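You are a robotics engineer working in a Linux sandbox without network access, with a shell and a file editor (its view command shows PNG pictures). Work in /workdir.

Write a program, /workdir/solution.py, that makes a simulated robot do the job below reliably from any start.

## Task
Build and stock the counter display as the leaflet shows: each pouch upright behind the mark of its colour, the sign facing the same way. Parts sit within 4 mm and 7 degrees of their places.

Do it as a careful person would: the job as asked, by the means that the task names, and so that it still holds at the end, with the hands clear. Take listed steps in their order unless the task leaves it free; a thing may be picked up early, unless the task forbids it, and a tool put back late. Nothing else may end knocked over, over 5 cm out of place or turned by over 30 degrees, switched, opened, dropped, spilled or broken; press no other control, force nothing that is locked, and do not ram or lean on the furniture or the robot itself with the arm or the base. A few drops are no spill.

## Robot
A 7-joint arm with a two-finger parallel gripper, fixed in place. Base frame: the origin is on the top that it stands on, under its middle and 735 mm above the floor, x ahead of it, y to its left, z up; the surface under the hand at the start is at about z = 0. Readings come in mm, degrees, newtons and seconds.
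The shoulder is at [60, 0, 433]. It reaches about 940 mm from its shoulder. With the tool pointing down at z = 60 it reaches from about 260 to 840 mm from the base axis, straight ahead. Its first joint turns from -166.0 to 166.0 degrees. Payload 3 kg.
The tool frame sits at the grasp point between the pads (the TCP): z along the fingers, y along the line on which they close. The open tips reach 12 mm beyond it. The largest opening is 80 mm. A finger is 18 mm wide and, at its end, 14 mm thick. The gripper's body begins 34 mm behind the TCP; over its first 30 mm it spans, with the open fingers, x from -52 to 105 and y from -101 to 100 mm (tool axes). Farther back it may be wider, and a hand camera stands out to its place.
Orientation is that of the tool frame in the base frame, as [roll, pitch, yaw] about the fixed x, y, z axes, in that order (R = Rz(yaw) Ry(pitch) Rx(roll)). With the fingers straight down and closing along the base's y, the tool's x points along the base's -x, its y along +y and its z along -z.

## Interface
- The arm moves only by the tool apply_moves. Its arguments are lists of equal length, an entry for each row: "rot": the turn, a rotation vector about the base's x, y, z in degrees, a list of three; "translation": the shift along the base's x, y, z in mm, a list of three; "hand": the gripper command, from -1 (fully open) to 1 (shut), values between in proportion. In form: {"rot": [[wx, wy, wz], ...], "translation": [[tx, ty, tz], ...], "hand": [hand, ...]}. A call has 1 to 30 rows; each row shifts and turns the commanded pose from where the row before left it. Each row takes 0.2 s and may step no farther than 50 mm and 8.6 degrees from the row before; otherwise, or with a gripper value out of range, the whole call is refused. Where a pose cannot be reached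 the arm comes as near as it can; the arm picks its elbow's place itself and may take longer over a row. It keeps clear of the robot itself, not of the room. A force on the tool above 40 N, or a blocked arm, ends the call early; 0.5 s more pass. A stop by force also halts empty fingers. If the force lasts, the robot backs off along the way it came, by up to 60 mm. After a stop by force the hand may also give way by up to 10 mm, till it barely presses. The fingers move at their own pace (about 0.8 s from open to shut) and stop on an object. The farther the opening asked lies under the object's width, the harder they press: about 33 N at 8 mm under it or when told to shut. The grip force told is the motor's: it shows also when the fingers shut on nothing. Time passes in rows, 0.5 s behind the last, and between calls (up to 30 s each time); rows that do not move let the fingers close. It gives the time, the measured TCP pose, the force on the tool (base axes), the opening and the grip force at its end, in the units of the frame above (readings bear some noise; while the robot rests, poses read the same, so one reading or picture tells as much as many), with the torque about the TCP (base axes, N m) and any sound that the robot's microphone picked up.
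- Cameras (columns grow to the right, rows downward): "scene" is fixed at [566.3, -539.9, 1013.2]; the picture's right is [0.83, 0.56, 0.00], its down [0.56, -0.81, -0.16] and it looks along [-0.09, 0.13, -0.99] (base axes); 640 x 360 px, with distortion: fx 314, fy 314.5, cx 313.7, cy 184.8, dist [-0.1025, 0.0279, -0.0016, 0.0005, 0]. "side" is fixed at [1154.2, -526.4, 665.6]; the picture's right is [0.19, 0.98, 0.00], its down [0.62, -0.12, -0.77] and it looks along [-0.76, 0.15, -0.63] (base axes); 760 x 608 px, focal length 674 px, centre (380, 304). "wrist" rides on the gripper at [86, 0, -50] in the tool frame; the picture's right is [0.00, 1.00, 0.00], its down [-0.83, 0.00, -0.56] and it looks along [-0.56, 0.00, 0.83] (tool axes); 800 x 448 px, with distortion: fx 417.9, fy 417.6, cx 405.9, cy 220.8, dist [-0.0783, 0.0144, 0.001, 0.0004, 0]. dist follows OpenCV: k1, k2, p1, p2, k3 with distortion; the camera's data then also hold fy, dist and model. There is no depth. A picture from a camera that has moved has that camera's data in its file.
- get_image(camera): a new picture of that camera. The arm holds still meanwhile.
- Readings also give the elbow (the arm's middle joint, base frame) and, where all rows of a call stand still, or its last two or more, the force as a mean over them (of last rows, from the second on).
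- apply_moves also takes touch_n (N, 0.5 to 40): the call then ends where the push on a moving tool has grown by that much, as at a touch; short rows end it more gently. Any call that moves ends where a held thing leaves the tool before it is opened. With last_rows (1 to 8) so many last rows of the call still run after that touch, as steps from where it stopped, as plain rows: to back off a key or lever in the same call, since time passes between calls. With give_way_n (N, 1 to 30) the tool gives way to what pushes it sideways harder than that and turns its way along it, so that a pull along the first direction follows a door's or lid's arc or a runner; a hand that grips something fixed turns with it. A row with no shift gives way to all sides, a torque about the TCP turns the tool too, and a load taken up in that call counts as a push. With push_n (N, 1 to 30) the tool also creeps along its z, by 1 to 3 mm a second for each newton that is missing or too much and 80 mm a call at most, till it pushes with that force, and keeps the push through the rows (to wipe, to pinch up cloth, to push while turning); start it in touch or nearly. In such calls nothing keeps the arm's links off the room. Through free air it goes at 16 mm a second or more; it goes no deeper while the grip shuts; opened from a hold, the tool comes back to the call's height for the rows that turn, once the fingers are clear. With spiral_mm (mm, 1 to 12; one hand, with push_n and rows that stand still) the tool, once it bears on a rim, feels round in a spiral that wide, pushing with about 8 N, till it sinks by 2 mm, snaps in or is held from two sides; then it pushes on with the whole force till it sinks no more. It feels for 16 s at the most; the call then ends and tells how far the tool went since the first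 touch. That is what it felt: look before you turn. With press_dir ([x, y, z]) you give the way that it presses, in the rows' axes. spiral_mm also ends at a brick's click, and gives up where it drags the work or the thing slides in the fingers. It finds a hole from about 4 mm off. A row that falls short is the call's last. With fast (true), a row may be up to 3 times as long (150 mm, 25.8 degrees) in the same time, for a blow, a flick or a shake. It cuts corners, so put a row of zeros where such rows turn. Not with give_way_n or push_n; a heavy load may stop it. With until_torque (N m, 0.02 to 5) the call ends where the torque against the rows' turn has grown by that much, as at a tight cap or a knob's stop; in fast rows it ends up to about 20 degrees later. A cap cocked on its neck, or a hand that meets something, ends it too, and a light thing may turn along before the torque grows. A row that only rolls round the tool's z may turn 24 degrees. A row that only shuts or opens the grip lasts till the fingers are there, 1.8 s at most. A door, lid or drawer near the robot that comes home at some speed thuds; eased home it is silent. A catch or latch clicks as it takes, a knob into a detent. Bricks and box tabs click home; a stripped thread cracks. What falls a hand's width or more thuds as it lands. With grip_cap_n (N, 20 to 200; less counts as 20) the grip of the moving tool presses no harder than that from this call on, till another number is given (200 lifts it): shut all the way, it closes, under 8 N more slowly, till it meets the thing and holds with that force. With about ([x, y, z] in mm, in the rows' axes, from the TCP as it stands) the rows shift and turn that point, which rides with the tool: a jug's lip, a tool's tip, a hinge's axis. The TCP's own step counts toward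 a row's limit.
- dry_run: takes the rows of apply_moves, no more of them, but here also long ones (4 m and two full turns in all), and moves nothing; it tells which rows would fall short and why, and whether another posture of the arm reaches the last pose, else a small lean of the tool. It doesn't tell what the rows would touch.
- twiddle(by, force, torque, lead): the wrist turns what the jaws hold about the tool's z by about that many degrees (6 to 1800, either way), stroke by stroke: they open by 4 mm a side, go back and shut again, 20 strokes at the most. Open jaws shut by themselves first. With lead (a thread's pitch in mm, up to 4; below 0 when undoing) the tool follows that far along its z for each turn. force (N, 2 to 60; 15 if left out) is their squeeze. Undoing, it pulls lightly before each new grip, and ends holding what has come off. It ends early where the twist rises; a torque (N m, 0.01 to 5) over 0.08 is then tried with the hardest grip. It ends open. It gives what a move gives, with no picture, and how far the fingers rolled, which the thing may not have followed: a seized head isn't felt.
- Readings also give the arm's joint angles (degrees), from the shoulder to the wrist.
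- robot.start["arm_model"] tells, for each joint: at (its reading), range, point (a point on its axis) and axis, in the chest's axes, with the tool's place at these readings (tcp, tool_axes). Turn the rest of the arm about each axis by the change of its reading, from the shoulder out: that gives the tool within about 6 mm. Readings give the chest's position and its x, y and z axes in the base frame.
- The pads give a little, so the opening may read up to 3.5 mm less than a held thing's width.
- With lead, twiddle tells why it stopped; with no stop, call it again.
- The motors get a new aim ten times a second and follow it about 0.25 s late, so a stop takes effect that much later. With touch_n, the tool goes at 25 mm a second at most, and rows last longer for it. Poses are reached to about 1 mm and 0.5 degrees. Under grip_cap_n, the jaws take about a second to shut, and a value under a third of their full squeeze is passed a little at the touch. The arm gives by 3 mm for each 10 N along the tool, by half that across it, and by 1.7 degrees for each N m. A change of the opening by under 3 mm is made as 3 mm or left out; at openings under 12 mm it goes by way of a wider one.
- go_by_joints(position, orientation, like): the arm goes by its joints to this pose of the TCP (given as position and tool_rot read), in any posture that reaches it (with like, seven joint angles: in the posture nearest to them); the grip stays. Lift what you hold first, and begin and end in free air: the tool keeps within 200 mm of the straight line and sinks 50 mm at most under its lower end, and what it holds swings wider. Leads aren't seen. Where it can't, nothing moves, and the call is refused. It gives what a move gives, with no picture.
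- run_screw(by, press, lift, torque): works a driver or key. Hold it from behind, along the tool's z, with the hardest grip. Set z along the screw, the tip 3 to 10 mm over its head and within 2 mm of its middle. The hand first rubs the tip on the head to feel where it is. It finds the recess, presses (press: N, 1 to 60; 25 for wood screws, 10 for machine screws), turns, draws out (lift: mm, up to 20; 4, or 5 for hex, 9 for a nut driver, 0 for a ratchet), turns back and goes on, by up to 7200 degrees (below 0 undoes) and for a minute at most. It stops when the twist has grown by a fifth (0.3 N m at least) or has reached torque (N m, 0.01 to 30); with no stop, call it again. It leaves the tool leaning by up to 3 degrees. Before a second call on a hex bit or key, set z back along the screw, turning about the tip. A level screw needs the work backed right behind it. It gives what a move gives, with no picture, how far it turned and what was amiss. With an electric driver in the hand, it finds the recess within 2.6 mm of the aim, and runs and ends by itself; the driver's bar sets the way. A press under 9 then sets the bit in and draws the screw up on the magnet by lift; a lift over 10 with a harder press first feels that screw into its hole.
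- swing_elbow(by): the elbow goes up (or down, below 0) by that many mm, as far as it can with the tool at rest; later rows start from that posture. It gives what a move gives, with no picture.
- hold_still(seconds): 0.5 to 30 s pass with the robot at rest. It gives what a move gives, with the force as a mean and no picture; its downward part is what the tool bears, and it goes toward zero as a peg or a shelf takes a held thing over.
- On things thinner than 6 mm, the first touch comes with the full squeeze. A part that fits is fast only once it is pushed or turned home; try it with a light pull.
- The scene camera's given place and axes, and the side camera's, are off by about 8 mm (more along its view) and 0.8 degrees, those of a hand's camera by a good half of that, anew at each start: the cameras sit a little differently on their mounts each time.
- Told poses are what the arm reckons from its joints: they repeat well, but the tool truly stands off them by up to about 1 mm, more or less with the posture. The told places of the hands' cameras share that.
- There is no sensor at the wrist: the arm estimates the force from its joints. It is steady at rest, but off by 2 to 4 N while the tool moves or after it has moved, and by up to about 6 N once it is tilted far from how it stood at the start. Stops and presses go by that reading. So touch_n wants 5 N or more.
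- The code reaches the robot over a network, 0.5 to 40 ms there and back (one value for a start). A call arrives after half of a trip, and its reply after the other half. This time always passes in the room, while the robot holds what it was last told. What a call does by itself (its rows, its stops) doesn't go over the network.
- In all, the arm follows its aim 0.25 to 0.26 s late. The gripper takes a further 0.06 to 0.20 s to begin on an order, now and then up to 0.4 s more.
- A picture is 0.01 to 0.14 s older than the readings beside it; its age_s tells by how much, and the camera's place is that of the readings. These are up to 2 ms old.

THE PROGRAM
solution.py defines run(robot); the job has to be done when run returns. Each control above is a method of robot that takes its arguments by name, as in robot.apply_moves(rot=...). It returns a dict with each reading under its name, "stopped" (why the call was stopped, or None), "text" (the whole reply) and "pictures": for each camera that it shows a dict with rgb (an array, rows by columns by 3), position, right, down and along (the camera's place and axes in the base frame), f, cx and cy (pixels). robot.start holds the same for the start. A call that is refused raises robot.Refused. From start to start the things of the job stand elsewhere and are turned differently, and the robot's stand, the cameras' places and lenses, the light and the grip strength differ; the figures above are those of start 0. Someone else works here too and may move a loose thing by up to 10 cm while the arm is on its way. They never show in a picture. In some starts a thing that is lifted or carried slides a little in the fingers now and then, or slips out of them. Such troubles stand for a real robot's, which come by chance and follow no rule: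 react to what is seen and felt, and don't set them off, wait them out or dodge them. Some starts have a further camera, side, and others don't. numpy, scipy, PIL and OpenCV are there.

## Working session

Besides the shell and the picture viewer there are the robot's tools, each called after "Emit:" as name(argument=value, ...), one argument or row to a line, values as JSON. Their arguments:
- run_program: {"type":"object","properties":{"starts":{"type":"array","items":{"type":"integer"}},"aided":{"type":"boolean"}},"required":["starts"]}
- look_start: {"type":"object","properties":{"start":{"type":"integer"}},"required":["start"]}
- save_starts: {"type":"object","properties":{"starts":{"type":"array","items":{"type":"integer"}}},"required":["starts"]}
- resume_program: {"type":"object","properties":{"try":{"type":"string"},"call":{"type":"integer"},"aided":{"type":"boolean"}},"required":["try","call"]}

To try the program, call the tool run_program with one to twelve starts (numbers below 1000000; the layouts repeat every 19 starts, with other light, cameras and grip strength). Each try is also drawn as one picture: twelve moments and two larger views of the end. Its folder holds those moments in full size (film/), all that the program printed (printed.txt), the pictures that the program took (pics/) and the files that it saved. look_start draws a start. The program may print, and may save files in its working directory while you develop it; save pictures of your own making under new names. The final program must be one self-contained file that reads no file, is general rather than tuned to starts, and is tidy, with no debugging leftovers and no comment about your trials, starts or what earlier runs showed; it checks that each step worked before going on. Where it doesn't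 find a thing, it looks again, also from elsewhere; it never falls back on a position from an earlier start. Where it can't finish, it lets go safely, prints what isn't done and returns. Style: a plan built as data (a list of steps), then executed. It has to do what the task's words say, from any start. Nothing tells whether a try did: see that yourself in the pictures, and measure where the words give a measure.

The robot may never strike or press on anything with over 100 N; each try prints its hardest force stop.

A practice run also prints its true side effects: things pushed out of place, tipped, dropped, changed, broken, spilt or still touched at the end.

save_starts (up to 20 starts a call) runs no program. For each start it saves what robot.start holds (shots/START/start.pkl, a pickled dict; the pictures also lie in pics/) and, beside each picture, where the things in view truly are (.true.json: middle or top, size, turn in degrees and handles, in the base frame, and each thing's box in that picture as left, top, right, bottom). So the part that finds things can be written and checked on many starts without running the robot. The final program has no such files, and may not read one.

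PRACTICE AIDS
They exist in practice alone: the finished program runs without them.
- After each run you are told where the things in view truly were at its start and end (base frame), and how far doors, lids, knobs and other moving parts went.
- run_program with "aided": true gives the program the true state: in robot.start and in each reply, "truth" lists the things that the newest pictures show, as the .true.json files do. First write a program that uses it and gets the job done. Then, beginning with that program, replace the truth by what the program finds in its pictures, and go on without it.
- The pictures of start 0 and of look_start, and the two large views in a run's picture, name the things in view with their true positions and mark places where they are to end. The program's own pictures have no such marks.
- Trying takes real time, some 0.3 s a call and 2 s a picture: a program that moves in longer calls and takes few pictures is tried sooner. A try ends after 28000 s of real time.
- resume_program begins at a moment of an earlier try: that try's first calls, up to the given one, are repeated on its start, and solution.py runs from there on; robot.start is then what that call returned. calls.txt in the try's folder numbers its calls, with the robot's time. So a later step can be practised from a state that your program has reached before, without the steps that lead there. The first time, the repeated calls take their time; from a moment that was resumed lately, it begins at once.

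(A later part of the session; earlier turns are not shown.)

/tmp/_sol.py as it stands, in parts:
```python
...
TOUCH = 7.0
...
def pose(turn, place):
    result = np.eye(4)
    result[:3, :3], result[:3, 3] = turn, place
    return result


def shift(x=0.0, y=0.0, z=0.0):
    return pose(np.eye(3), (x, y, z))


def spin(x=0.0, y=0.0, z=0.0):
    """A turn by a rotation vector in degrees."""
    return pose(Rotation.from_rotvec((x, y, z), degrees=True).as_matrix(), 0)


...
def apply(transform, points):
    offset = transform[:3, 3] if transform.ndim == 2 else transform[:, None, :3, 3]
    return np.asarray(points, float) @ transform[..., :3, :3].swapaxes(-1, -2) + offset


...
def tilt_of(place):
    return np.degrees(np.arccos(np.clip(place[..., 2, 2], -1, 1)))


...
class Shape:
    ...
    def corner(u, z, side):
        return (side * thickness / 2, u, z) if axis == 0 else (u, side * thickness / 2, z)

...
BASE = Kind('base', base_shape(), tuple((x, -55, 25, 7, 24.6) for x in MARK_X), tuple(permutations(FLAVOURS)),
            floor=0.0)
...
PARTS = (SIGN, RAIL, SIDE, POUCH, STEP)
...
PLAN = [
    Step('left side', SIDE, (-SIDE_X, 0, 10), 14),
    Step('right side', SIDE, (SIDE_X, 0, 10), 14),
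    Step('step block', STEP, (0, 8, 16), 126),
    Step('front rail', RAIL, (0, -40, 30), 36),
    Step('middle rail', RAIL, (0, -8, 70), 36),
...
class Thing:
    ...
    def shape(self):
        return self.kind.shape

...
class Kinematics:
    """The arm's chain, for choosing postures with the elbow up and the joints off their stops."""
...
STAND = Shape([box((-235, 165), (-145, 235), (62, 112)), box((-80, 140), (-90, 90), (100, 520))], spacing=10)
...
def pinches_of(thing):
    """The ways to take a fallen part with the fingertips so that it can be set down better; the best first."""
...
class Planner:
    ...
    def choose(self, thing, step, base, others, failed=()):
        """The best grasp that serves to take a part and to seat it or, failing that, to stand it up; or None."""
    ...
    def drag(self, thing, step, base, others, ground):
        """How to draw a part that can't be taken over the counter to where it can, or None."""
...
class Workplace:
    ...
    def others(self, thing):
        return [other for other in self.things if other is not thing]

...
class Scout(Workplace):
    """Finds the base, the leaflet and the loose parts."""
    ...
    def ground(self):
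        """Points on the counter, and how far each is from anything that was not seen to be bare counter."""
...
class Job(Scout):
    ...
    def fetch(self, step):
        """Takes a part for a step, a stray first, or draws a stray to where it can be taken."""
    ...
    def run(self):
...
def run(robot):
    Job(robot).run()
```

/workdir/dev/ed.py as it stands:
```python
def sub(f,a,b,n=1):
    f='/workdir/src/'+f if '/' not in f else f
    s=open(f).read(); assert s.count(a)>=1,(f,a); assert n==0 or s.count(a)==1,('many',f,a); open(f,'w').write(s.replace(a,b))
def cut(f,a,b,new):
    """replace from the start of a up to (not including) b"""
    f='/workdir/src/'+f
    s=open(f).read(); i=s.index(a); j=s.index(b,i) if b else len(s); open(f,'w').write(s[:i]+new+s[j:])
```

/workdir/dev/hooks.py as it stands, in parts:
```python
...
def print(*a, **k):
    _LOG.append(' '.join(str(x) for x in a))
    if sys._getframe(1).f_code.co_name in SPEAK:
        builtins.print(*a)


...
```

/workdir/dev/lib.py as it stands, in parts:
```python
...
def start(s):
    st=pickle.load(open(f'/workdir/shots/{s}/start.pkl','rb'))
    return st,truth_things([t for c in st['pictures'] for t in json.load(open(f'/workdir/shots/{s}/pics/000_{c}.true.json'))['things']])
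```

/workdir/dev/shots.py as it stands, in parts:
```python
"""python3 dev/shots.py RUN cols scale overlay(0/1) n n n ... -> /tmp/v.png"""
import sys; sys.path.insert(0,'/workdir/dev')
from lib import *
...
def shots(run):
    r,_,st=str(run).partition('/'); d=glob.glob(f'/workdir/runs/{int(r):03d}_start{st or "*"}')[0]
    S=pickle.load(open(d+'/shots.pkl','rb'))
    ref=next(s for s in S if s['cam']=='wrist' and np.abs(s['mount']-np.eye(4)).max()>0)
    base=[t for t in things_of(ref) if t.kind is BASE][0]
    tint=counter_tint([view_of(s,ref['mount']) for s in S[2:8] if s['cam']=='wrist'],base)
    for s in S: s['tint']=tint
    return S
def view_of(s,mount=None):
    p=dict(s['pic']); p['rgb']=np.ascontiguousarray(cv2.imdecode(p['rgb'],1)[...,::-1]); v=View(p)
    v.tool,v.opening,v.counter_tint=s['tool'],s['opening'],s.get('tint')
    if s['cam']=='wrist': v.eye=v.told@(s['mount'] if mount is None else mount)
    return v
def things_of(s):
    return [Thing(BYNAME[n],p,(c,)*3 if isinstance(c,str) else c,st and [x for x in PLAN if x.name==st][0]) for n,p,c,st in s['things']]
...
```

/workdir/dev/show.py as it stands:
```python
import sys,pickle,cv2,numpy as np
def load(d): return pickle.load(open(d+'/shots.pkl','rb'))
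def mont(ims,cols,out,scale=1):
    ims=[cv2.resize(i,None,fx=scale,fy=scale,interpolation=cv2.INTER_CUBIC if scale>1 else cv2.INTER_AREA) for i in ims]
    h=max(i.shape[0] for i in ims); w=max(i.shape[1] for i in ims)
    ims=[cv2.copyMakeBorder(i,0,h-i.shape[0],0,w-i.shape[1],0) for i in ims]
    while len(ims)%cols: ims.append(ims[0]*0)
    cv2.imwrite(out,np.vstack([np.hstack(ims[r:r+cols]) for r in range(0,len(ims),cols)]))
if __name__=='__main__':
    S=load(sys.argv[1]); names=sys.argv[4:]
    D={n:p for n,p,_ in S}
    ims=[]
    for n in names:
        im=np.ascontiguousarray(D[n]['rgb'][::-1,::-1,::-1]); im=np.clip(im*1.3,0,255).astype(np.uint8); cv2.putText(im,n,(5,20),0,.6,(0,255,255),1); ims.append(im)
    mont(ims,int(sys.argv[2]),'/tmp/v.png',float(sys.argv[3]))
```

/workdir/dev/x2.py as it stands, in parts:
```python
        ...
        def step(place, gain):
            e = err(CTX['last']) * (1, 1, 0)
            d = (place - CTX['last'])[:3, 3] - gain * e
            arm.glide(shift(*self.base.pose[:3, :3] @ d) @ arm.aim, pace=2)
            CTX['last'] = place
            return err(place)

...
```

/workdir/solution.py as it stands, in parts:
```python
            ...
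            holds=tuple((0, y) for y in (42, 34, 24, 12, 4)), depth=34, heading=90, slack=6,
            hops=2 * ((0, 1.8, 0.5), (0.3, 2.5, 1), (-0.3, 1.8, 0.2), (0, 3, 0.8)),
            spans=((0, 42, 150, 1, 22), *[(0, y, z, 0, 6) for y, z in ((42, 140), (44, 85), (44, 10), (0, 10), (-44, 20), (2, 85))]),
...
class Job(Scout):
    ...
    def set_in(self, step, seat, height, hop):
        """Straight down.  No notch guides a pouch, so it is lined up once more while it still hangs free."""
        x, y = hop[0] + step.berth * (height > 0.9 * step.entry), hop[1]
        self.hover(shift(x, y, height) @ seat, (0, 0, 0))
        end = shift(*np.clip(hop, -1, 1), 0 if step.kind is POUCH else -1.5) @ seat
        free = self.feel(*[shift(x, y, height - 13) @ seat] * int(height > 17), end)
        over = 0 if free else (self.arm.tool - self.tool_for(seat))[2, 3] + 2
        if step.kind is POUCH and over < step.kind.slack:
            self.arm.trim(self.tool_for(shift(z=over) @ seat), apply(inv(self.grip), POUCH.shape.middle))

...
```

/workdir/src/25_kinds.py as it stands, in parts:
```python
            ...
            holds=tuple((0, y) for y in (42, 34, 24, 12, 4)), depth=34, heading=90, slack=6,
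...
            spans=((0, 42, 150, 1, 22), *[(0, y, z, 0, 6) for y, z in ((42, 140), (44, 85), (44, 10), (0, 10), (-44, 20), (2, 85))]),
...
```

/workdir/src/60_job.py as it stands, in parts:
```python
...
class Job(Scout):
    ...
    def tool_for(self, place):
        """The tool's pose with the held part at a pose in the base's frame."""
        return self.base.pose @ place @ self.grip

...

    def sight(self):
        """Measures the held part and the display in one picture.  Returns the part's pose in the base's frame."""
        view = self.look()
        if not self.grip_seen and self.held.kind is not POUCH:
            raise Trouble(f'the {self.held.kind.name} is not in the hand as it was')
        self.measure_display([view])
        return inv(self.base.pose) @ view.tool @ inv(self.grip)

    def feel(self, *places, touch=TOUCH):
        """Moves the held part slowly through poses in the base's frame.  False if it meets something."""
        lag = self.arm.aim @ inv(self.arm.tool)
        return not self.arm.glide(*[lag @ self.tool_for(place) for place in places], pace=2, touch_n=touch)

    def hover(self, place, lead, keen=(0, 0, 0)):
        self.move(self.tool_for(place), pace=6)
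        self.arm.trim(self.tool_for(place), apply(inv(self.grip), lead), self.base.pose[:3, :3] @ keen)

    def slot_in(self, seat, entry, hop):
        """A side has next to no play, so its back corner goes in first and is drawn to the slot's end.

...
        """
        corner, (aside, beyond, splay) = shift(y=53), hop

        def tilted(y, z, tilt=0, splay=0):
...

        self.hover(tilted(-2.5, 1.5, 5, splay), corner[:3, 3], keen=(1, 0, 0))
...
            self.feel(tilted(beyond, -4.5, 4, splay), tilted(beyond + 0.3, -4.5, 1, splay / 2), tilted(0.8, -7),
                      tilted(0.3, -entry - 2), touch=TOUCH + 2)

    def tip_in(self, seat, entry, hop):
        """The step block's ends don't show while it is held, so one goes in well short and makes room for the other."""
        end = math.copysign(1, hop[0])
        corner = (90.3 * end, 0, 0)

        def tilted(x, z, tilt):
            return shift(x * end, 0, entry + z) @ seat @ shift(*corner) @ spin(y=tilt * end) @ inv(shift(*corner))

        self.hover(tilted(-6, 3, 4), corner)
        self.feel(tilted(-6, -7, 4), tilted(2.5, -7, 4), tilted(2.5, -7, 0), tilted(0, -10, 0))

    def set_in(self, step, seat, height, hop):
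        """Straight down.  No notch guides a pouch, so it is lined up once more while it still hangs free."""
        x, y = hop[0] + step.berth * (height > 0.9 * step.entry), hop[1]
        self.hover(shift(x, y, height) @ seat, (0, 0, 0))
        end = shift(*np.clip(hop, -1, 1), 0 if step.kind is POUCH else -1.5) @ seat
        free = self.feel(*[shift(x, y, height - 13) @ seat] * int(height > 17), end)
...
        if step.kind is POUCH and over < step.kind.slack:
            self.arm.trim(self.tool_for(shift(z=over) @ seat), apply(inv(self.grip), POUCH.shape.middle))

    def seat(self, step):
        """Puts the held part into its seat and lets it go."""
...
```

```bash
cd /workdir; grep TRIAL runs/026_start*/log.txt | sed 's/runs.026_start//; s/.log.txt: *TRIAL//; s/np.float64//' | sort -k7 -n
```

```text
6 -95 96 over 1.7 splay -0.59 first (True, (-4.9)) short 0.5  calls 6 base [-0.4  0.6 -0.3] turn 0.4
2 95 96 over 0.9 splay -0.44 first (True, (-4.7)) short 12.5 row 8: calls 13 base [ 0.2 -0.2 -0. ] turn 0.1
11 -95 146 over 2.5 splay -0.42 first (False, (0.7)) short 24.4 row 3: calls 7 base [ 0.  -0.2 -0. ] turn 0.1
2 -95 96 over 2.2 splay -0.42 first (True, (-4.5)) short 1.0 row 14 calls 13 base [-0.1  0.4 -0.1] turn 0.1
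11 -95 146 over 1.2 splay -0.40 first (True, (-4.1)) short 1.6  calls 5 base [ 0.1 -0.1  0.1] turn -0.2
14 -95 109 over 0.9 splay -0.35 first (True, (-5.0)) short 0.3  calls 7 base [-0.  -0.5 -0. ] turn 0.1
14 -95 109 over 1.3 splay -0.32 first (False, (0.6)) short 23.6 row 4: calls 12 base [0.1 0.3 0. ] turn 0.0
2 95 91 over 1.7 splay -0.32 first (False, (0.6)) short 30.1 row 4: calls 12 base [-0.3 -0.4 -0. ] turn 2.7
2 95 94 over 1.1 splay -0.19 first (False, (1.5)) short 28.3 row 3: calls 4 base [ 0.2  0.5 -0. ] turn 2.1
6 95 96 over 1.8 splay -0.18 first (False, (-4.0)) short 17.7 row 6: calls 6 base [0.1 0.  0. ] turn 1.1
14 95 96 over 1.7 splay -0.01 first (True, (-4.1)) short 1.2 row 14 calls 14 base [0.2 0.6 0.5] turn 0.1
11 95 146 over 1.6 splay 0.00 first (True, (-4.7)) short 1.4 row 14 calls 12 base [ 0.1 -0.2  0. ] turn 0.0
11 95 146 over 2.1 splay 0.02 first (True, (-5.1)) short 12.6 row 9: calls 5 base [ 0.2 -0.2 -0. ] turn -0.5
6 -95 96 over 0.8 splay 0.12 first (True, (-4.3)) short 0.5  calls 17 base [-0. -0. -0.] turn 0.2
6 95 96 over 2.9 splay 0.13 first (False, (1.2)) short 24.1 row 3: calls 7 base [0.3 0.1 0. ] turn -0.8
11 -95 146 over 1.8 splay 0.16 first (True, (-4.4)) short 1.4 row 14 calls 6 base [ 0.1  0.  -0.1] turn -0.1
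11 -95 146 over 1.9 splay 0.17 first (True, (-4.6)) short 1.7 row 14 calls 6 base [ 0.1 -0.2  0. ] turn -0.6
2 -95 95 over 2.6 splay 0.19 first (True, (-4.4)) short 0.9 row 14 calls 7 base [ 0.1  0.9 -0.5] turn 0.2
14 95 99 over 2.8 splay 0.22 first (True, (-5.1)) short 2.3  calls 6 base [0.4 0.8 0.5] turn 0.3
6 95 96 over 2.3 splay 0.22 first (True, (-5.5)) short 2.3 row 14 calls 5 base [0.3 1.6 0.6] turn -0.2
2 -95 96 over 2.9 splay 0.26 first (True, (-4.2)) short 0.8 row 15 calls 8 base [-0.4  1.1 -0.6] turn 0.2
2 -95 96 over 1.2 splay 0.27 first (False, (0.1)) short 23.2 row 4: calls 4 base [-0.2  0.  -0. ] turn -0.2
6 -95 95 over 2.8 splay 0.29 first (True, (-4.8)) short 0.5  calls 10 base [-0.3  0.3 -0.2] turn -0.1
2 95 96 over 0.9 splay 0.37 first (True, (-4.5)) short 12.8 row 7: calls 17 base [-0.1  0.1 -0. ] turn 0.1
14 95 99 over 2.8 splay 0.38 first (True, (-4.4)) short 3.1  calls 9 base [0.8 1.3 0.6] turn -0.0
6 95 96 over 1.5 splay 0.42 first (True, (-5.1)) short 1.2 row 14 calls 5 base [0.4 0.6 0.3] turn -0.1
14 95 100 over 1.6 splay 0.43 first (False, (-1.9)) short 19.9 row 3: calls 5 base [0.2 0.2 0. ] turn -0.1
11 -95 146 over 1.6 splay 0.46 first (True, (-4.4)) short 11.6 row 10 calls 5 base [0.2 0.2 0. ] turn -0.3
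11 95 146 over 0.9 splay 0.46 first (True, (-4.8)) short 2.2 row 12 calls 6 base [-0.3 -0.2 -0. ] turn 0.1
11 95 146 over 1.8 splay 0.53 first (False, (0.2)) short 23.6 row 4: calls 8 base [ 0.   0.2 -0. ] turn 0.0
14 95 96 over 2.5 splay 0.55 first (True, (-5.0)) short 0.6 row 14 calls 7 base [0.5 0.8 0.5] turn -0.1
11 -95 146 over 2.2 splay 0.67 first (False, (0.9)) short 24.9 row 3: calls 5 base [ 0.1  0.  -0. ] turn 0.1
6 -95 96 over 2.0 splay 0.73 first (True, (-4.2)) short 0.5  calls 6 base [-0.3  0.9 -0.6] turn 0.4
11 95 146 over 1.8 splay 0.75 first (True, (-3.7)) short 1.5 row 14 calls 7 base [ 0.1 -0.3 -0. ] turn -0.0
2 95 91 over 3.0 splay 0.77 first (False, (1.7)) short 24.6 row 3: calls 11 base [0.  0.2 0. ] turn -0.4
2 -95 95 over 1.7 splay 0.79 first (True, (-4.0)) short 1.2 row 14 calls 7 base [-0.4  1.1 -0.5] turn -0.2
14 -95 109 over 2.5 splay 0.82 first (True, (-3.9)) short 1.2 row 14 calls 7 base [-0.1 -0.2  0. ] turn 0.0
6 -95 96 over 2.4 splay 0.84 first (True, (-3.3)) short 0.6 row 15 calls 8 base [-0.4  1.5 -0.7] turn 0.2
14 -95 109 over 2.3 splay 0.86 first (True, (-4.2)) short 0.5 row 14 calls 7 base [-0.4  0.8 -0.3] turn 0.0
14 -95 109 over 2.7 splay 0.91 first (True, (-4.3)) short 0.7  calls 6 base [-0.2 -0.2 -0. ] turn 0.4
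2 -95 95 over 3.0 splay 0.99 first (True, (-4.3)) short 0.8 row 14 calls 5 base [-0.3  0.4 -0.2] turn -0.1
2 95 96 over 3.0 splay 0.99 first (True, (-3.7)) short 1.8 row 15 calls 14 base [ 0.4 -0.2 -0.1] turn -1.0
14 95 96 over 2.8 splay 1.01 first (False, (0.3)) short 23.5 row 3: calls 4 base [ 0.2  0.1 -0. ] turn -0.7
14 -95 109 over 1.0 splay 1.08 first (True, (-4.0)) short 0.5  calls 11 base [-0.4  0.1 -0.2] turn 0.1
6 -95 96 over 2.4 splay 1.21 first (True, (-2.4)) short 0.9 row 15 calls 6 base [-0.7  0.4 -0.4] turn -0.1
6 95 96 over 2.6 splay 1.24 first (True, (-4.0)) short 1.0 row 14 calls 13 base [0.8 0.5 0.4] turn 0.1
11 95 146 over 2.7 splay 1.26 first (True, (-4.0)) short 1.4 row 14 calls 5 base [ 0.3  0.  -0. ] turn -0.0
6 95 96 over 2.8 splay 1.36 first (True, (-3.8)) short 1.2 row 14 calls 5 base [-0.2  0.3  0.1] turn 0.1
```

```bash
cd /workdir; python3 - <<'E'
import sys; sys.path.insert(0,'/workdir/dev')
from ed import *
cut('60_job.py','    def slot_in(','    def tip_in(','''    def slot_in(self, seat, entry, hop):
        """A side has next to no play, so its back corner goes in first and is drawn to the slot's end.

        The slot's inner wall has a gap, so the front is splayed toward the outer wall, which guides it.
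        """
        corner, (aside, beyond, splay) = shift(y=53), hop

        def tilted(y, z, tilt=0, splay=0):
            return shift(aside, y, entry + z) @ seat @ corner @ spin(-tilt, 0, np.sign(seat[0, 3]) * splay) @ inv(corner)

        self.hover(tilted(-2.5, 1.5, 5, splay), corner[:3, 3], keen=(1, 0, 0))
        if self.feel(tilted(-2.5, -4.5, 5, splay)) or self.height_over(tilted(-2.5, -2.5, 5)) < 0:
            self.feel(tilted(beyond, -4.5, 4, splay), tilted(beyond + 0.3, -4.5, 1, splay / 2), tilted(0.8, -7),
                      tilted(0.3, -entry - 2), touch=TOUCH + 2)

''')
sub('60_job.py','''    def sight(self):''','''    def height_over(self, place):
        return (self.arm.tool - self.tool_for(place))[2, 3]

    def sight(self):''')
sub('60_job.py',"over = 0 if free else (self.arm.tool - self.tool_for(seat))[2, 3] + 2","over = 0 if free else self.height_over(seat) + 2")
sub('25_kinds.py',"hops=2 * ((0, 1.8, 0.5), (0.3, 2.5, 1), (-0.3, 1.8, 0.2), (0, 3, 0.8)),","hops=((0, 2.3, 0.9), (0, 2.3, 0.9), (0.35, 3, 1.2), (-0.35, 2.3, 0.9), (0, 3, 1.2)),")
E
grep -n "hops" src/25_kinds.py | head -3; sed -n '/EVENT.*moved v32/,+40p' runs/022_start18/log.txt | grep -v -E "spot_display|lead " | cut -c1-190 | head -30; python3 dev/shots.py 022/18 3 0.6 | sed -n 28,45p
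```

```text
19:    hops: tuple = ()            # sideways offsets (x, y) to try when it won't go in
52:            hops=((0, 2.3, 0.9), (0, 2.3, 0.9), (0.35, 3, 1.2), (-0.35, 2.3, 0.9), (0, 3, 1.2)),
57:            hops=((0, 0), (0, 0), (-0.1, 0), (0, 0.8), (-0.1, -0.8), (0, 1.5), (0, -1.5)),
EVENT     moved v32 call 112 display side [225.0, -181.0, 13.0] yaw -166.0 tilt 90 from [134.0, -258.0, 90.0] yaw 4.0
    fit fit ['base'] v[33, 34] d=[-1.03  0.09  0.15 -0.06  0.02  0.  ] s=1.00 n=1056 ends=1.00
[130] t=276.4 spot_standing
    fit spot_standing ['pouch'] v[35, 36, 37] d=[ 0.02 -0.06 -0.49  0.07  0.01  0.04] s=0.63 n=106 ends=0.85
    fit spot_standing ['pouch'] v[35, 36, 37] d=[-0.05  0.02  0.13 -0.05  0.   -0.02] s=0.54 n=110 ends=0.87
    fit spot_standing ['pouch'] v[35, 36, 37] d=[-0.01 -0.06 -0.79  0.04  0.03  0.08] s=0.68 n=95 ends=0.84
    fit spot_standing ['pouch'] v[35, 36, 37] d=[-0.05 -0.08 -0.26  0.01 -0.05 -0.09] s=0.54 n=108 ends=0.66
    fit spot_standing ['pouch'] v[35, 36, 37] d=[ 0.06  0.   -0.28 -0.02  0.01  0.12] s=0.69 n=93 ends=0.66
    fit spot_standing ['pouch'] v[35, 36, 37] d=[ 0.06 -0.   -0.67  0.    0.01  0.02] s=0.59 n=95 ends=0.75
    fit spot_standing ['step block'] v[35, 36, 37] d=[ 0.06  0.08 -1.6  -0.17  0.17  0.  ] s=0.91 n=661 ends=0.64
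    missing {'side card': 2, 'rail pink': 3, 'sign yellow': 1} cpu 12.7 []
[139] t=306.0 spot_standing
    fit spot_standing ['sign'] v[38, 39, 40] d=[ 0.08 -0.07  0.49  0.11  0.14  0.  ] s=0.95 n=680 ends=0.91
    fit spot_standing ['rail'] v[38, 39, 40] d=[ 0.06 -0.04  0.38  0.14  0.14 -0.  ] s=0.94 n=655 ends=0.83
    fit spot_standing ['rail'] v[38, 39, 40] d=[ 0.04 -0.06  0.36  0.19  0.14 -0.  ] s=0.92 n=658 ends=0.75
    fit spot_standing ['rail'] v[38, 39, 40] d=[ 0.04 -0.06  0.3   0.19  0.14 -0.  ] s=0.95 n=540 ends=0.76
    fit spot_standing ['side'] v[38, 39, 40] d=[ 0.15 -0.25  1.27  0.17  0.1   0.  ] s=0.82 n=540 ends=0.89
    missing {'side card': 1} cpu 10.8 []
[148] t=331.8 spot_standing
    missing {'side card': 1} cpu 4.5 []
[148] t=331.8 spot_fallen
    missing {} cpu 22.2 [('side', [228.0, -183.0, 13.0], 90)]
[148] t=331.8 find_leaflet
    fit leaflet_in [] v[32, 33, 34, 35, 36, 37, 38, 39, 40, 41, 42, 43] d=[-12.     0.92   2.11   3.73   0.78  -2.23] s=0.74 n=1433 ends=0.70
    leaflet [([508.0, -155.0], -4)] cpu 4.3
    missing {} cpu 57.9 [('side', [228.0, -183.0, 13.0], 90)]
[148] t=331.8 select left side
[148] t=331.8 select left side
    grasp [  0.    12.   109.36] z [ 0.    0.48 -0.87] x [0.   0.87 0.48] lean 0 cost 3.7 at [  46.59 -264.63    7.28] seat [-95.2   0.   10. ] width 5.5 cpu 0.3
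[148] t=331.8 take left sideTraceback (most recent call last):
  File "/workdir/dev/shots.py", line 38, in <module>
    cv2.imwrite('/tmp/v.png',tile(ims,cols))
                             ~~~~^^^^^^^^^^
  File "/workdir/dev/shots.py", line 23, in tile
    h=max(i.shape[0] for i in ims); w=max(i.shape[1] for i in ims)
ValueError: max() iterable argument is empty
```

```bash
cd /workdir; cat src/50_finding.py src/55_astray.py; cat dev/stray.py
```

```text
# ---------------------------------------------------------------- finding things by their colours

@lru_cache(maxsize=None)
def stencils(patch, cell):
    """For each turn, weights on the grid that add up a patch and take away a ring round it."""
    x, y, length, width, _ = patch
    reach = cell * math.ceil((math.hypot(abs(x) + length, abs(y) + width) + 16) / cell)
    cells = np.arange(-reach, reach + 1, cell)
    grid = np.stack(np.meshgrid(cells, cells, [0.0]), -1)[:, :, 0]
    result = []
    for yaw in range(0, 360, cell):
        local = apply(spin(z=-yaw), grid)
        outside = np.maximum(np.abs(local[..., 0] - x) - length, np.abs(local[..., 1] - y) - width)
        core, ring = np.clip(0.5 - outside / cell, 0, 1), np.clip(2 - np.abs(outside - 10) / cell, 0, 1)
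        result.append((core / core.sum() - ring / ring.sum()).astype(np.float32))
    return result


def plane_grid(centre, radius, cell, height=0.0):
    cells = np.arange(-radius, radius + 1, cell)
    return np.stack(np.meshgrid(cells + centre[0], cells + centre[1], [height]), -1)[:, :, 0]


def coloured(views, colour, grid, others=()):
    """For each view, how well each point of a grid shows a colour (0 if it is hidden), and whether it is in sight."""
    seen = np.array([view.open_to(grid.reshape(-1, 3), None, others).reshape(grid.shape[:2]) for view in views])
    return np.array([sample(view.likeness(colour), view.project(grid)).clip(0) for view in views]) * seen, seen


def guesses(views, kind, centre, radius, cell, others=()):
    """Upright things whose coloured patches show at the same place in all the views: (score, thing), best first."""
    grid = plane_grid(centre, radius, cell, kind.floor)

    @lru_cache(maxsize=None)
    def response(patch, colour):
        values, seen = coloured(views, colour, grid + (0, 0, patch[4]), others)
        plane = np.exp((np.log(values + 0.08) * seen).sum(0) / seen.sum(0).clip(1)) * (seen.sum(0) >= min(2, len(views)))
        return np.array([cv2.filter2D(plane.astype(np.float32), -1, stencil) for stencil in stencils(patch, cell)])

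    found = []
    for colours in kind.colourings:
        scores = np.mean([response(patch, colour) for patch, colour in zip(kind.patches, colours)], 0)
        scores = scores[:180 // cell] if kind.reversible else scores
        for _ in range(10):
            turn, row, column = np.unravel_index(scores.argmax(), scores.shape)
            if scores[turn, row, column] < 0.15:
                break
            found.append((scores[turn, row, column], Thing(kind, shift(*grid[row, column]) @ spin(z=cell * turn), colours)))
            near = (turn + np.arange(-60 // cell, 60 // cell + 1)) % len(scores)
            spot = np.abs(apply(inv(found[-1][1].pose), grid)[..., :2] - kind.shape.middle[:2]) < kind.shape.half[:2] + 12
            scores[(near[:, None], *np.nonzero(spot.all(2)))] = 0
    return sorted(found, key=lambda guess: -guess[0])


def facing(views, sign, others):
    """The sign's pose with its print on its front, or None if neither face shows enough."""
    votes = []
    for view in views:
        slant = unit(view.eye[:3, 3] - sign.middle) @ sign.pose[:3, 1]
        points = apply(sign.pose, box(np.arange(-90, 90, 1.5), (math.copysign(3, slant),), np.arange(38, 60, 1.5)))
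        points = points[view.open_to(points, None, others)]
        if abs(slant) > 0.18 and len(points) > 1000:
            red, green, _ = sample(view.smooth, view.project(points)[None])[0].clip(0).T + 8
            printed = np.ptp(np.percentile(np.log(green / red), (10, 90))) > 0.12
            votes.append(-slant if printed else slant)
    return sign.pose @ spin(z=0 if sum(votes) > 0 else 180) if votes else None


def identify(views, kind, centre, known, wanted):
    """The standing parts of a kind, other than the known ones, whose colours and edges the views show."""
    fits = []
    inside = [guess for guess in guesses(views, kind, centre, 300, 3, known) if math.dist(guess[1].middle, centre) < 250]
    for score, guess in inside[:wanted + 12]:
        if not any(guess.overlaps(other) for other in known):
            fit = fit_edges(views, kind.shape, guess.pose, (4, 4, 0.6, 0.3, 0.3, 3), known, kind.axes)
            if fit.good(kind.sure - 0.1):
                fits.append((fit.support + fit.ends + score, replace(guess, pose=fit.pose)))
    found = []
    for _, thing in sorted(fits, key=lambda fit: -fit[0]):
        if len(found) < wanted and not any(thing.overlaps(other) for other in known + found):
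            found.append(thing)
    return found


def leaflet_in(views, centre, known):
    """The leaflet faces the work: printed paper in nearly all views, with the counter showing round its foot."""
    @lru_cache(maxsize=None)
    def shown(colour, height, quantile):
        values, seen = coloured(views, colour, plane_grid(centre, 700, 10, height))
        rank = np.rint((seen.sum(0) - 1).clip(0) * quantile).astype(int)
        return np.where(seen.any(0), np.take_along_axis(np.sort(values + 2 * ~seen, 0), rank[None], 0)[0], 0.1)

    across = np.linspace(-200, 200, 21)
    tests = [('counter', 0, 0.85, box(across, (-14,), (0,)))]
    tests += [('counter', 0, 0.85, box((x, 1.08 * x), (-5, 10, 25), (0,))) for x in (-222, 222)]
    tests += [('paper', z, 0.3, box(across, (0.7 * z,), (0,))) for z in (6, 45, 90)]
    tests += [('pink', z, 0.6, box(across, (0.7 * z,), (0,))) for z in (45, 125)]
    bearings, distances, turns = box(np.arange(0, 360, 2.5), range(130, 400, 10), range(-39, 40, 3)).T
    poses = shift(*centre[:2]) @ nudges(5, bearings) @ nudges(1, distances) @ nudges(5, turns)
    scores = 0
    for *test, points in tests:
        columns, rows = np.rint((apply(poses, points) - centre)[..., :2] / 10 + 70).astype(int).T
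        scores = scores + np.log(0.03 + shown(*test)[rows, columns].mean(0))
    fit = fit_edges(views, leaflet_shape(0), poses[scores.argmax()], (20, 7, 0.5, 0.5, 0.5, 3), known, np.eye(4))
    return Thing(LEAFLET, fit.pose) if scores.max() > -7.5 and fit.good(0.45) else None


def next_lead(hints, visited):
    """The place most worth a look, from hints (worth, place) and the places looked at already."""
    worth, places = (np.array(column, float) for column in zip(*hints))
    for place in visited:
        worth *= 1 - 0.8 * np.exp(-(np.linalg.norm((places - place)[:, :2], axis=1) / 150) ** 2)
    near = np.linalg.norm(places - places[worth.argmax()], axis=1) < 200
    return np.average(places[near], axis=0, weights=worth[near] ** 3)


def ring(centre, radius):
    return [centre + apply(spin(z=angle), (radius, 0, 0)) for angle in range(0, 360, 60)]


def counter_tint(views, base):
    """The colour of the counter's top, from just round the base."""
    points = apply(base.pose, np.vstack([np.linspace(*side, 25) for side in outline(box((-130, 130), (-80, 80), (0,))[[0, 1, 3, 2]])]))
    tints = [sample(view.tint, view.project(points)[None])[0, view.open_to(points, None, [base])] for view in views]
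    return np.median(np.vstack(tints), axis=0)


# ---------------------------------------------------------------- finding parts that have fallen


@lru_cache(maxsize=None)
def facets(kind):
    """Points spread evenly over what is coloured of a part, and the normals there.  A label counts most."""
    corners = np.vstack([kind.shape.points, box((-20, 20), (-5, 5), (7,))]) if kind is POUCH else kind.shape.hull
    hull = ConvexHull(corners)
    triangles = corners[hull.simplices]
    areas = np.linalg.norm(np.cross(triangles[:, 1] - triangles[:, 0], triangles[:, 2] - triangles[:, 0]), axis=1)
    chosen = np.searchsorted(np.cumsum(areas) / areas.sum(), (np.arange(160) + 0.5) / 160)
    points = (np.random.default_rng(0).dirichlet(np.ones(3), len(chosen))[:, :, None] * triangles[chosen]).sum(1)
    weights = np.where(points[:, 2] > 61, 2.5, 0.7) if kind is POUCH else np.ones(len(points))
    return points, hull.equations[chosen, :3] * weights[:, None]


def distinct(kind, poses, count):
    """The first poses that put a part elsewhere than those before them."""
    marks = apply(poses, kind.shape.middle + box(*zip(-kind.shape.half, kind.shape.half)))
    chosen, left = [], np.ones(len(poses), bool)
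    while left.any() and len(chosen) < count:
        chosen.append(left.argmax())
        left &= np.linalg.norm(marks[:, :, None] - marks[chosen[-1]], axis=3).min(2).mean(1) > 9
    return poses[chosen]


class Evidence:
    """Where the views show a part's colour that no known thing accounts for."""

    def __init__(self, views, kind, colour, known):
        self.kind, self.random, self.layers = kind, np.random.default_rng(0), []
        for view in views:
            alike = np.isfinite(view.depths([part for thing in known for part in thing.showing(colour)]))
            gains = np.interp(cv2.GaussianBlur(view.likeness(colour), (0, 0), 1.5), (0, 0.3, 0.9), (-1, 0, 1))
            explained = cv2.dilate(alike.astype(np.uint8), np.ones((7, 7))) > 0
            self.layers.append((view, np.where(explained, np.minimum(gains, 0.2), gains), view.depths(known)))

    def at(self, points):
        """For each view, from 1 where a point has that colour to -1 where it has not."""
        for view, gains, depths in self.layers:
            pixels = view.project(points)
            columns, rows = np.moveaxis(np.clip(np.rint(pixels), 0, view.size - 1).astype(int), -1, 0)
            shown = view.contains(pixels) & ((points - view.eye[:3, 3]) @ view.eye[:3, 2] < depths[rows, columns] + 5)
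            yield view, np.where(shown, gains[rows, columns], -0.1)

    def sunk(self, poses):
        return -apply(poses, self.kind.shape.hull)[..., 2].min(1).clip(max=0)

    def score(self, poses):
        """How much of that colour the part covers in each pose, less what else it covers."""
        points, normals = facets(self.kind)
        points, total = apply(poses, points), 0
        for view, gains in self.at(points):
            sights = view.eye[:3, 3] - points.mean(1)
            sights = np.einsum('nij,ni->nj', poses[:, :3, :3], sights / np.linalg.norm(sights, axis=1, keepdims=True))
            total = total + (gains * (sights @ normals.T).clip(0)).mean(1)
        return 4 * total / len(self.layers) - 0.03 * self.sunk(poses)

    def scatter(self, seeds, count=9000):
        """Poses near those in which a part may rest, each with some point of it on a seed; the best first."""
        random = self.random
        poses = nudge(random.normal(size=(count, 6)) * (0, 0, 0, 15, 15, 0)) @ nudges(5, random.uniform(0, 360, count))
        poses = poses @ random.choice(STANCES, count)
        anchors = np.einsum('nij,nj->ni', poses[:, :3, :3], random.choice(facets(self.kind)[0], count))
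        poses[:, :3, 3] = random.choice(seeds, count) - anchors
        poses[:, 2, 3] += self.sunk(poses)
        return poses[np.argsort(-self.score(poses))]

    def improve(self, poses, sizes):
        """Lets each pose climb by random steps of these sizes; the best first."""
        middle, rows = shift(*self.kind.shape.middle), np.arange(len(poses))
        for size in sizes:
            shape = (len(poses), 1500 // len(poses), 6)
            steps = size * self.random.normal(size=shape) * self.random.uniform(0, 1.2, shape)
            steps[:, 0] = 0
            trials = poses[:, None] @ middle @ nudge(steps.reshape(-1, 6)).reshape(*shape[:2], 4, 4) @ inv(middle)
            poses = trials[rows, self.score(trials.reshape(-1, 4, 4)).reshape(shape[:2]).argmax(1)]
        return poses[np.argsort(-self.score(poses))]


def find_astray(views, kind, colour, centre, known):
    """The fit of a part at any height and tilt, from its colour and its edges, or None."""
    evidence = Evidence(views, kind, colour, known)
    grid = box(*[np.arange(middle - 280, middle + 281, 8) for middle in centre[:2]], np.arange(4, 200, 8))
    seeds = grid[np.mean([gains for _, gains in evidence.at(grid)], 0) > 0.25]
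    if len(seeds) < 5:
        return None
    poses = evidence.improve(distinct(kind, evidence.scatter(seeds), 50), (10, 8, 6))
    poses = evidence.improve(distinct(kind, poses, 14), (5, 4, 3))
    lengthwise = shift(*kind.shape.middle) @ spin(y=90 * (kind.shape.half.argmax() == 2))
    rolls = [lengthwise @ spin(z=end) @ spin(x=roll) @ inv(lengthwise) for end in (0, 180) for roll in range(0, 360, 90)]
    poses = evidence.improve(np.array([place @ roll for place in distinct(kind, poses, 3) for roll in rolls]), (7, 5, 4, 3, 2, 1.5))
    scores, fits = evidence.score(poses), []
    if scores[0] < 0.12:
        return None
    starts = poses[scores > 0.6 * scores[0]][:10]
    for doubt in (4, 8, 12, 6):
        for place in starts:
            fit = fit_edges(views, kind.shape, place, (doubt,) * 3 + (2 + doubt / 2,) * 3, known)
            fit = fit_edges(views, kind.shape, fit.pose, ADRIFT, known)
            if fit.count < 40 or any(Thing(kind, fit.pose).pierces(other) for other in known):
                fit.support = 0.0
            fits.append((fit.support + 0.2 * evidence.score(fit.pose[None])[0] / scores[0], fit))
        leaders = [fit for _, fit in sorted(fits, key=lambda fit: -fit[0])[:3]]
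        if leaders[0].support > 0.8:
            break
        starts = [*poses[:3], *[fit.pose for fit in leaders], *[laid(kind, fit.pose) for fit in leaders]]
    return leaders[0] if leaders[0].support > kind.sure + 0.04 else None
"""python3 dev/stray.py RUN kind colour v v v : find_astray on logged views"""
import sys; sys.path.insert(0,'/workdir/dev')
from shots import *
S=shots(sys.argv[1]); k=BYNAME[sys.argv[2]]; c=sys.argv[3]; n=list(map(int,sys.argv[4:]))
V=[view_of(S[i]) for i in n]; T=[t for t in things_of(S[n[-1]]) if not (t.kind is k and tilt_of(t.pose)>20)]
tr={tuple(t['centre']):t for i in n for t in S[i]['truth'] if KINDS.get(t['name']) is k and (k is not POUCH or COL[t['name']][0]==c)}
A=sum(np.eye(3)-np.outer(v.eye[:3,2],v.eye[:3,2]) for v in V); b=sum((np.eye(3)-np.outer(v.eye[:3,2],v.eye[:3,2]))@v.eye[:3,3] for v in V)
f=find_astray(V,k,c,np.linalg.solve(A,b),T)
print([(t['centre'],t['tilt']) for t in tr.values()], f and (apply(f.pose,k.shape.middle),tilt_of(f.pose),f.support,f.count))
cv2.imwrite('/tmp/v.png',tile([draw(v,[(k.shape,f.pose)] if f else [],None,1,T) for v in V],2))
```

```bash
cd /workdir; python3 dev/shots.py 022/18 2 0.9 1 41 42 43 32; cat dev/lib.py | head -40
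```

```text
import glob,sys,pickle,time,json,types
_src=''.join(open(f).read() for f in sorted(glob.glob('/workdir/src/*.py')))
open('/tmp/_sol.py','w').write(_src)
exec(compile(_src,'/tmp/_sol.py','exec'))
np.set_printoptions(precision=2,suppress=True,linewidth=170)
from show import mont, load
def draw(view,items,im=None,s=2,others=()):
    if im is None: im=cv2.resize(np.ascontiguousarray(view.rgb[...,::-1]),None,fx=s,fy=s,interpolation=cv2.INTER_CUBIC)
    for shape,place in items:
        sc,_=probe([view],shape,place,others,5)
        if not sc: continue
        for p,f,w in zip(sc[0].pixels,sc[0].found(),sc[0].weights):
            cv2.circle(im,tuple(np.round(((p+.5)*s-.5)*16).astype(int)),20,((0,255,0) if w==1 else (255,255,0)) if f else (0,0,255),-1,cv2.LINE_AA,4)
    return im
def mkview(p,o,mount=None):
    v=View(p)
    if o.get('position') is not None:
        v.tool=pose(Rotation.from_euler('xyz',o['tool_rot'],degrees=True).as_matrix(),o['position']); v.opening=o['opening']
    if mount is not None: v.eye=v.told@mount
    return v
NS=types.SimpleNamespace
KINDS={'display base':BASE,'display side':SIDE,'blue step block':STEP,'pink rail':RAIL,'yellow sign board':SIGN,'chilli pouch':POUCH,'lime pouch':POUCH,'cheese pouch':POUCH}
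COL={'chilli pouch':('red',)*3,'lime pouch':('green',)*3,'cheese pouch':('yellow',)*3}
def truth_things(L):
    D={(t['name'],tuple(t['centre'])):t for t in L if t['name'] in KINDS}
    return [Thing(KINDS[t['name']],shift(*t['centre'][:2],t['foot_top_z'][0])@spin(z=t['yaw']),COL.get(t['name'])) for t in D.values()]
def start(s):
    st=pickle.load(open(f'/workdir/shots/{s}/start.pkl','rb'))
    return st,truth_things([t for c in st['pictures'] for t in json.load(open(f'/workdir/shots/{s}/pics/000_{c}.true.json'))['things']])
```

View /tmp/v.png

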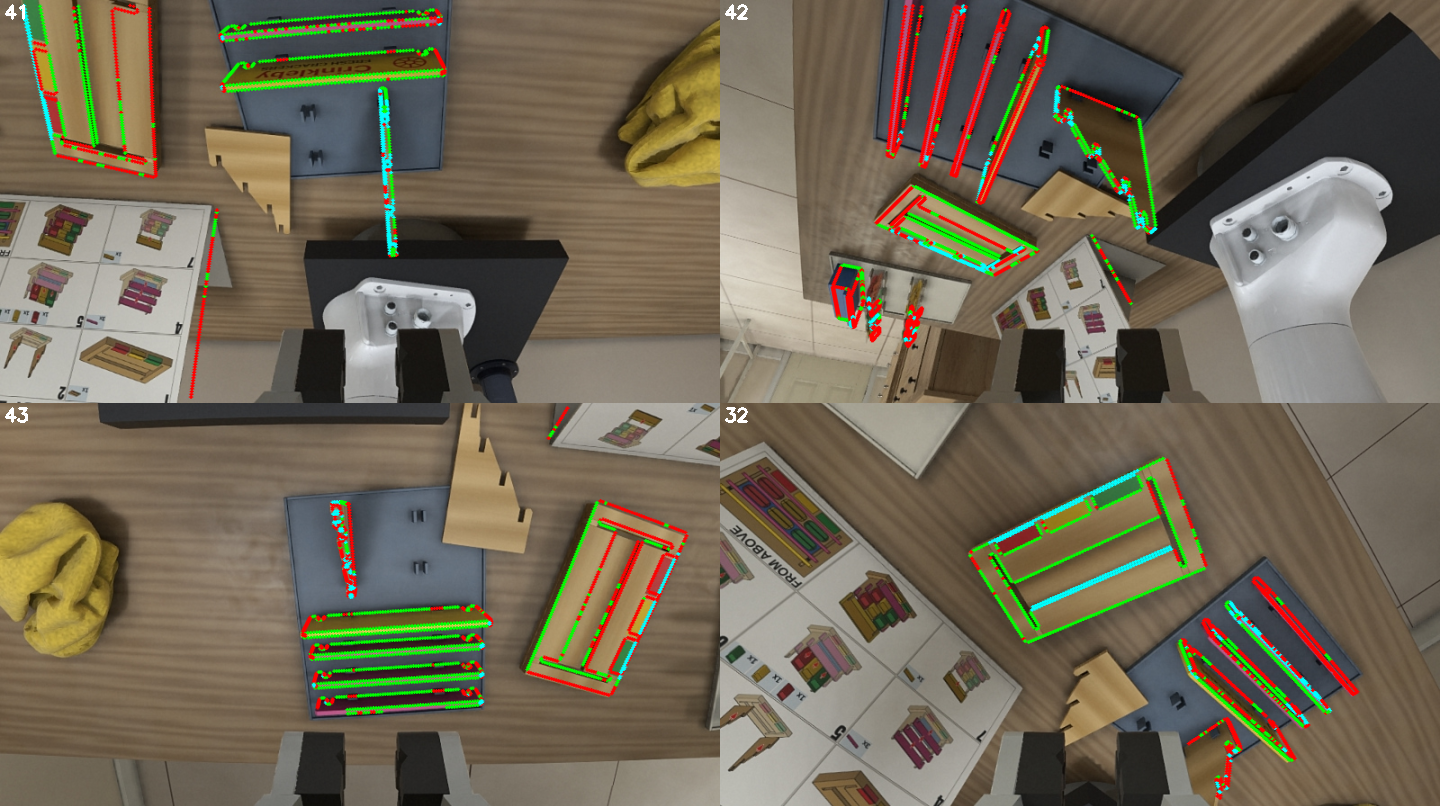

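```bash
cd /workdir; cat > dev/fetch.py <<'E'
"""python3 dev/fetch.py RUN/START shot step-index : replay choose/drag for the stray known at that shot"""
import sys; sys.path.insert(0,'/workdir/dev')
from shots import *
def state(run,n):
    S=shots(run); st,_=start(int(run.split('/')[1])%19)
    T=things_of(S[n])
    for t in T:
        t.astray=t.kind in PARTS and not t.step and (tilt_of(t.pose)>4 or abs(t.pose[2,3]-6)>2.5)
    job=Scout.__new__(Job); job.things=T; job.base=[t for t in T if t.kind is BASE][0]; job.planner=Planner(Kinematics(st)); job.held=None
    last=max(i for i in range(n+1) if 'scan' in S[i]['stack'] and i<n); first=last
    while first>0 and ('scan' in S[first-1]['stack'] or S[first-1]['cam']=='scene') and last-first<14: first-=1
    job.views=[view_of(S[i]) for i in range(first,last+1) if S[i]['cam']=='wrist']
    return job,S
def plot(job,extra=(),size=1.0):
    pts,free=job.ground(); c=job.base.middle; im=np.zeros((1040,1040,3),np.uint8)
    px=lambda p:np.rint(np.c_[520+(p[:,0]-c[0]),520-(p[:,1]-c[1])]).astype(int)
    for p,f in zip(px(pts),free): cv2.rectangle(im,tuple(p-5),tuple(p+5),(int(min(160,f*2+50*(f>0))),)*3,-1)
    for P,col in [(STAND.skin,(255,0,0))]+[(apply(t.pose,t.shape.skin),(0,0,255) if t.astray else (0,200,0)) for t in job.things]+list(extra):
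        for p in px(P): cv2.circle(im,tuple(p),1,col,-1)
    cv2.imwrite('/tmp/v.png',cv2.resize(im,None,fx=size,fy=size,interpolation=cv2.INTER_AREA))
if __name__=='__main__':
    job,S=state(sys.argv[1],int(sys.argv[2])); step=PLAN[int(sys.argv[3])]
    for part in [t for t in job.things if t.astray and t.kind is step.kind]:
        print('stray',part.middle,tilt_of(part.pose),part.pose[:3,:3].round(2).tolist())
        t=time.time(); g=job.planner.choose(part,step,job.base.pose,job.others(part)); print('choose',g and (g.cost,g.seat is not None),len(list(pinches_of(part))),'%.1f s'%(time.time()-t))
        t=time.time(); d=job.planner.drag(part,step,job.base.pose,job.others(part),job.ground()); print('drag',d and (d[0][:3,3],(d[1]-d[0])[:3,3]),'%.1f s'%(time.time()-t))
    plot(job,size=0.7)
E
python3 dev/shots.py 022/18 3 0.6 0 | tail -n +60 | head -30 | cut -c1-100; python3 dev/shots.py 021/0 3 0.6 0 | tail -30 | cut -c1-100
```

```text
59 221 wrist ['_slot', 'sight', '<lambda>'] side
60 227 wrist ['_slot', 'sight', '<lambda>'] side
61 230 wrist ['_slot', 'sight', '<lambda>'] side
62 235 wrist ['_slot', 'sight', '<lambda>'] side
63 238 wrist ['_slot', 'sight', '<lambda>'] side
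64 244 wrist ['seat', 'sight', '<lambda>'] side
65 251 wrist ['inspect', 'look_at', '<lambda>'] None
66 256 wrist ['inspect', 'look_at', '<lambda>'] None
67 260 wrist ['scan', 'look_at', '<lambda>'] None
68 263 wrist ['scan', 'look_at', '<lambda>'] None
69 268 wrist ['scan', 'look_at', '<lambda>'] None
70 272 wrist ['scan', 'look_at', '<lambda>'] None
71 275 wrist ['scan', 'look_at', '<lambda>'] None
72 278 wrist ['scan', 'look_at', '<lambda>'] None
73 282 wrist ['scan', 'look_at', '<lambda>'] None
74 286 wrist ['scan', 'look_at', '<lambda>'] None
75 289 wrist ['scan', 'look_at', '<lambda>'] None
76 292 wrist ['scan', 'look_at', '<lambda>'] None
77 295 wrist ['scan', 'look_at', '<lambda>'] None
78 298 wrist ['scan', 'look_at', '<lambda>'] None
79 301 wrist ['scan', 'look_at', '<lambda>'] None
80 304 wrist ['scan', 'look_at', '<lambda>'] None
81 309 wrist ['scan', 'look_at', '<lambda>'] None
82 313 wrist ['scan', 'look_at', '<lambda>'] None
83 316 wrist ['scan', 'look_at', '<lambda>'] None
84 319 wrist ['scan', 'look_at', '<lambda>'] None
85 323 wrist ['scan', 'look_at', '<lambda>'] None
86 327 wrist ['scan', 'look_at', '<lambda>'] None
87 330 wrist ['scan', 'look_at', '<lambda>'] None
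88 333 wrist ['scan', 'look_at', '<lambda>'] None
166 700 wrist ['scan', 'look_at', '<lambda>'] None
167 704 wrist ['scan', 'look_at', '<lambda>'] None
168 707 wrist ['scan', 'look_at', '<lambda>'] None
169 710 wrist ['scan', 'look_at', '<lambda>'] None
170 713 wrist ['scan', 'look_at', '<lambda>'] None
171 716 wrist ['scan', 'look_at', '<lambda>'] None
172 719 wrist ['scan', 'look_at', '<lambda>'] None
173 722 wrist ['scan', 'look_at', '<lambda>'] None
174 727 wrist ['scan', 'look_at', '<lambda>'] None
175 731 wrist ['scan', 'look_at', '<lambda>'] None
176 734 wrist ['scan', 'look_at', '<lambda>'] None
177 737 wrist ['scan', 'look_at', '<lambda>'] None
178 741 wrist ['scan', 'look_at', '<lambda>'] None
179 745 wrist ['scan', 'look_at', '<lambda>'] None
180 748 wrist ['scan', 'look_at', '<lambda>'] None
181 751 wrist ['scan', 'look_at', '<lambda>'] None
182 754 wrist ['scan', 'look_at', '<lambda>'] None
183 757 wrist ['scan', 'look_at', '<lambda>'] None
184 760 wrist ['scan', 'look_at', '<lambda>'] None
185 763 wrist ['scan', 'look_at', '<lambda>'] None
186 768 wrist ['scan', 'look_at', '<lambda>'] None
187 772 wrist ['scan', 'look_at', '<lambda>'] None
188 775 wrist ['scan', 'look_at', '<lambda>'] None
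189 778 wrist ['scan', 'look_at', '<lambda>'] None
190 782 wrist ['scan', 'look_at', '<lambda>'] None
191 786 wrist ['scan', 'look_at', '<lambda>'] None
192 789 wrist ['scan', 'look_at', '<lambda>'] None
193 792 wrist ['scan', 'look_at', '<lambda>'] None
194 795 wrist ['scan', 'look_at', '<lambda>'] None
195 798 wrist ['scan', 'look_at', '<lambda>'] None
```

```bash
cd /workdir; python3 - <<'E'
import sys; sys.path.insert(0,'/workdir/dev')
from shots import *
for run in ('022/18','021/0'):
    S=shots(run); prev=False
    for i,s in enumerate(S):
        has=[(n,p[:3,3].round().tolist()) for n,p,c,st in s['things'] if n not in('base','leaflet') and not st and tilt_of(p)>20]
        if has and not prev: print(run,i,s['stack'],has)
        prev=bool(has)
E
```

```text
022/18 44 ['take', 'look_at', '<lambda>'] [('side', [217.0, -266.0, 12.0])]
022/18 79 ['scan', 'look_at', '<lambda>'] [('side', [215.0, -264.0, 13.0])]
022/18 91 ['scan', 'look_at', '<lambda>'] [('side', [215.0, -265.0, 13.0])]
022/18 106 ['scan', 'look_at', '<lambda>'] [('side', [215.0, -264.0, 13.0])]
022/18 121 ['scan', 'look_at', '<lambda>'] [('side', [215.0, -265.0, 13.0])]
022/18 144 ['scan', 'look_at', '<lambda>'] [('side', [215.0, -265.0, 13.0])]
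022/18 159 ['scan', 'look_at', '<lambda>'] [('side', [215.0, -265.0, 14.0])]
022/18 182 ['scan', 'look_at', '<lambda>'] [('side', [215.0, -265.0, 13.0])]
021/0 74 ['take', 'look_at', '<lambda>'] [('rail', [256.0, -478.0, 12.0])]
021/0 89 ['take', 'look_at', '<lambda>'] [('rail', [256.0, -478.0, 12.0])]
021/0 94 ['take', 'look_at', '<lambda>'] [('rail', [-54.0, -414.0, 110.0])]
021/0 121 ['review', 'look_at', '<lambda>'] [('sign', [338.0, -264.0, 10.0])]
021/0 136 ['scan', 'look_at', '<lambda>'] [('sign', [338.0, -264.0, 11.0])]
021/0 148 ['scan', 'look_at', '<lambda>'] [('sign', [338.0, -264.0, 11.0])]
021/0 160 ['scan', 'look_at', '<lambda>'] [('sign', [338.0, -264.0, 11.0])]
021/0 172 ['scan', 'look_at', '<lambda>'] [('sign', [338.0, -264.0, 11.0])]
021/0 184 ['scan', 'look_at', '<lambda>'] [('sign', [337.0, -264.0, 11.0])]
```

```bash
cd /workdir; python3 dev/fetch.py 022/18 91 1; cp /tmp/v.png /tmp/a.png; python3 dev/fetch.py 021/0 136 12; python3 -c "
import cv2,numpy as np
cv2.imwrite('/tmp/v.png',np.hstack([cv2.imread('/tmp/a.png'),cv2.imread('/tmp/v.png')]))"
```

```text
stray [ 226.34 -181.28   13.38] 90.01111353905924 [[-0.0, -0.99, 0.13], [-0.0, 0.13, 0.99], [-1.0, 0.0, -0.0]]
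choose None 686 5.3 s
drag None 12.1 s
stray [ 371.06 -270.55    9.29] 92.39560940285808 [[0.19, 0.05, 0.98], [0.98, 0.02, -0.19], [-0.03, 1.0, -0.04]]
choose None 949 11.8 s
drag None 4.8 s
```

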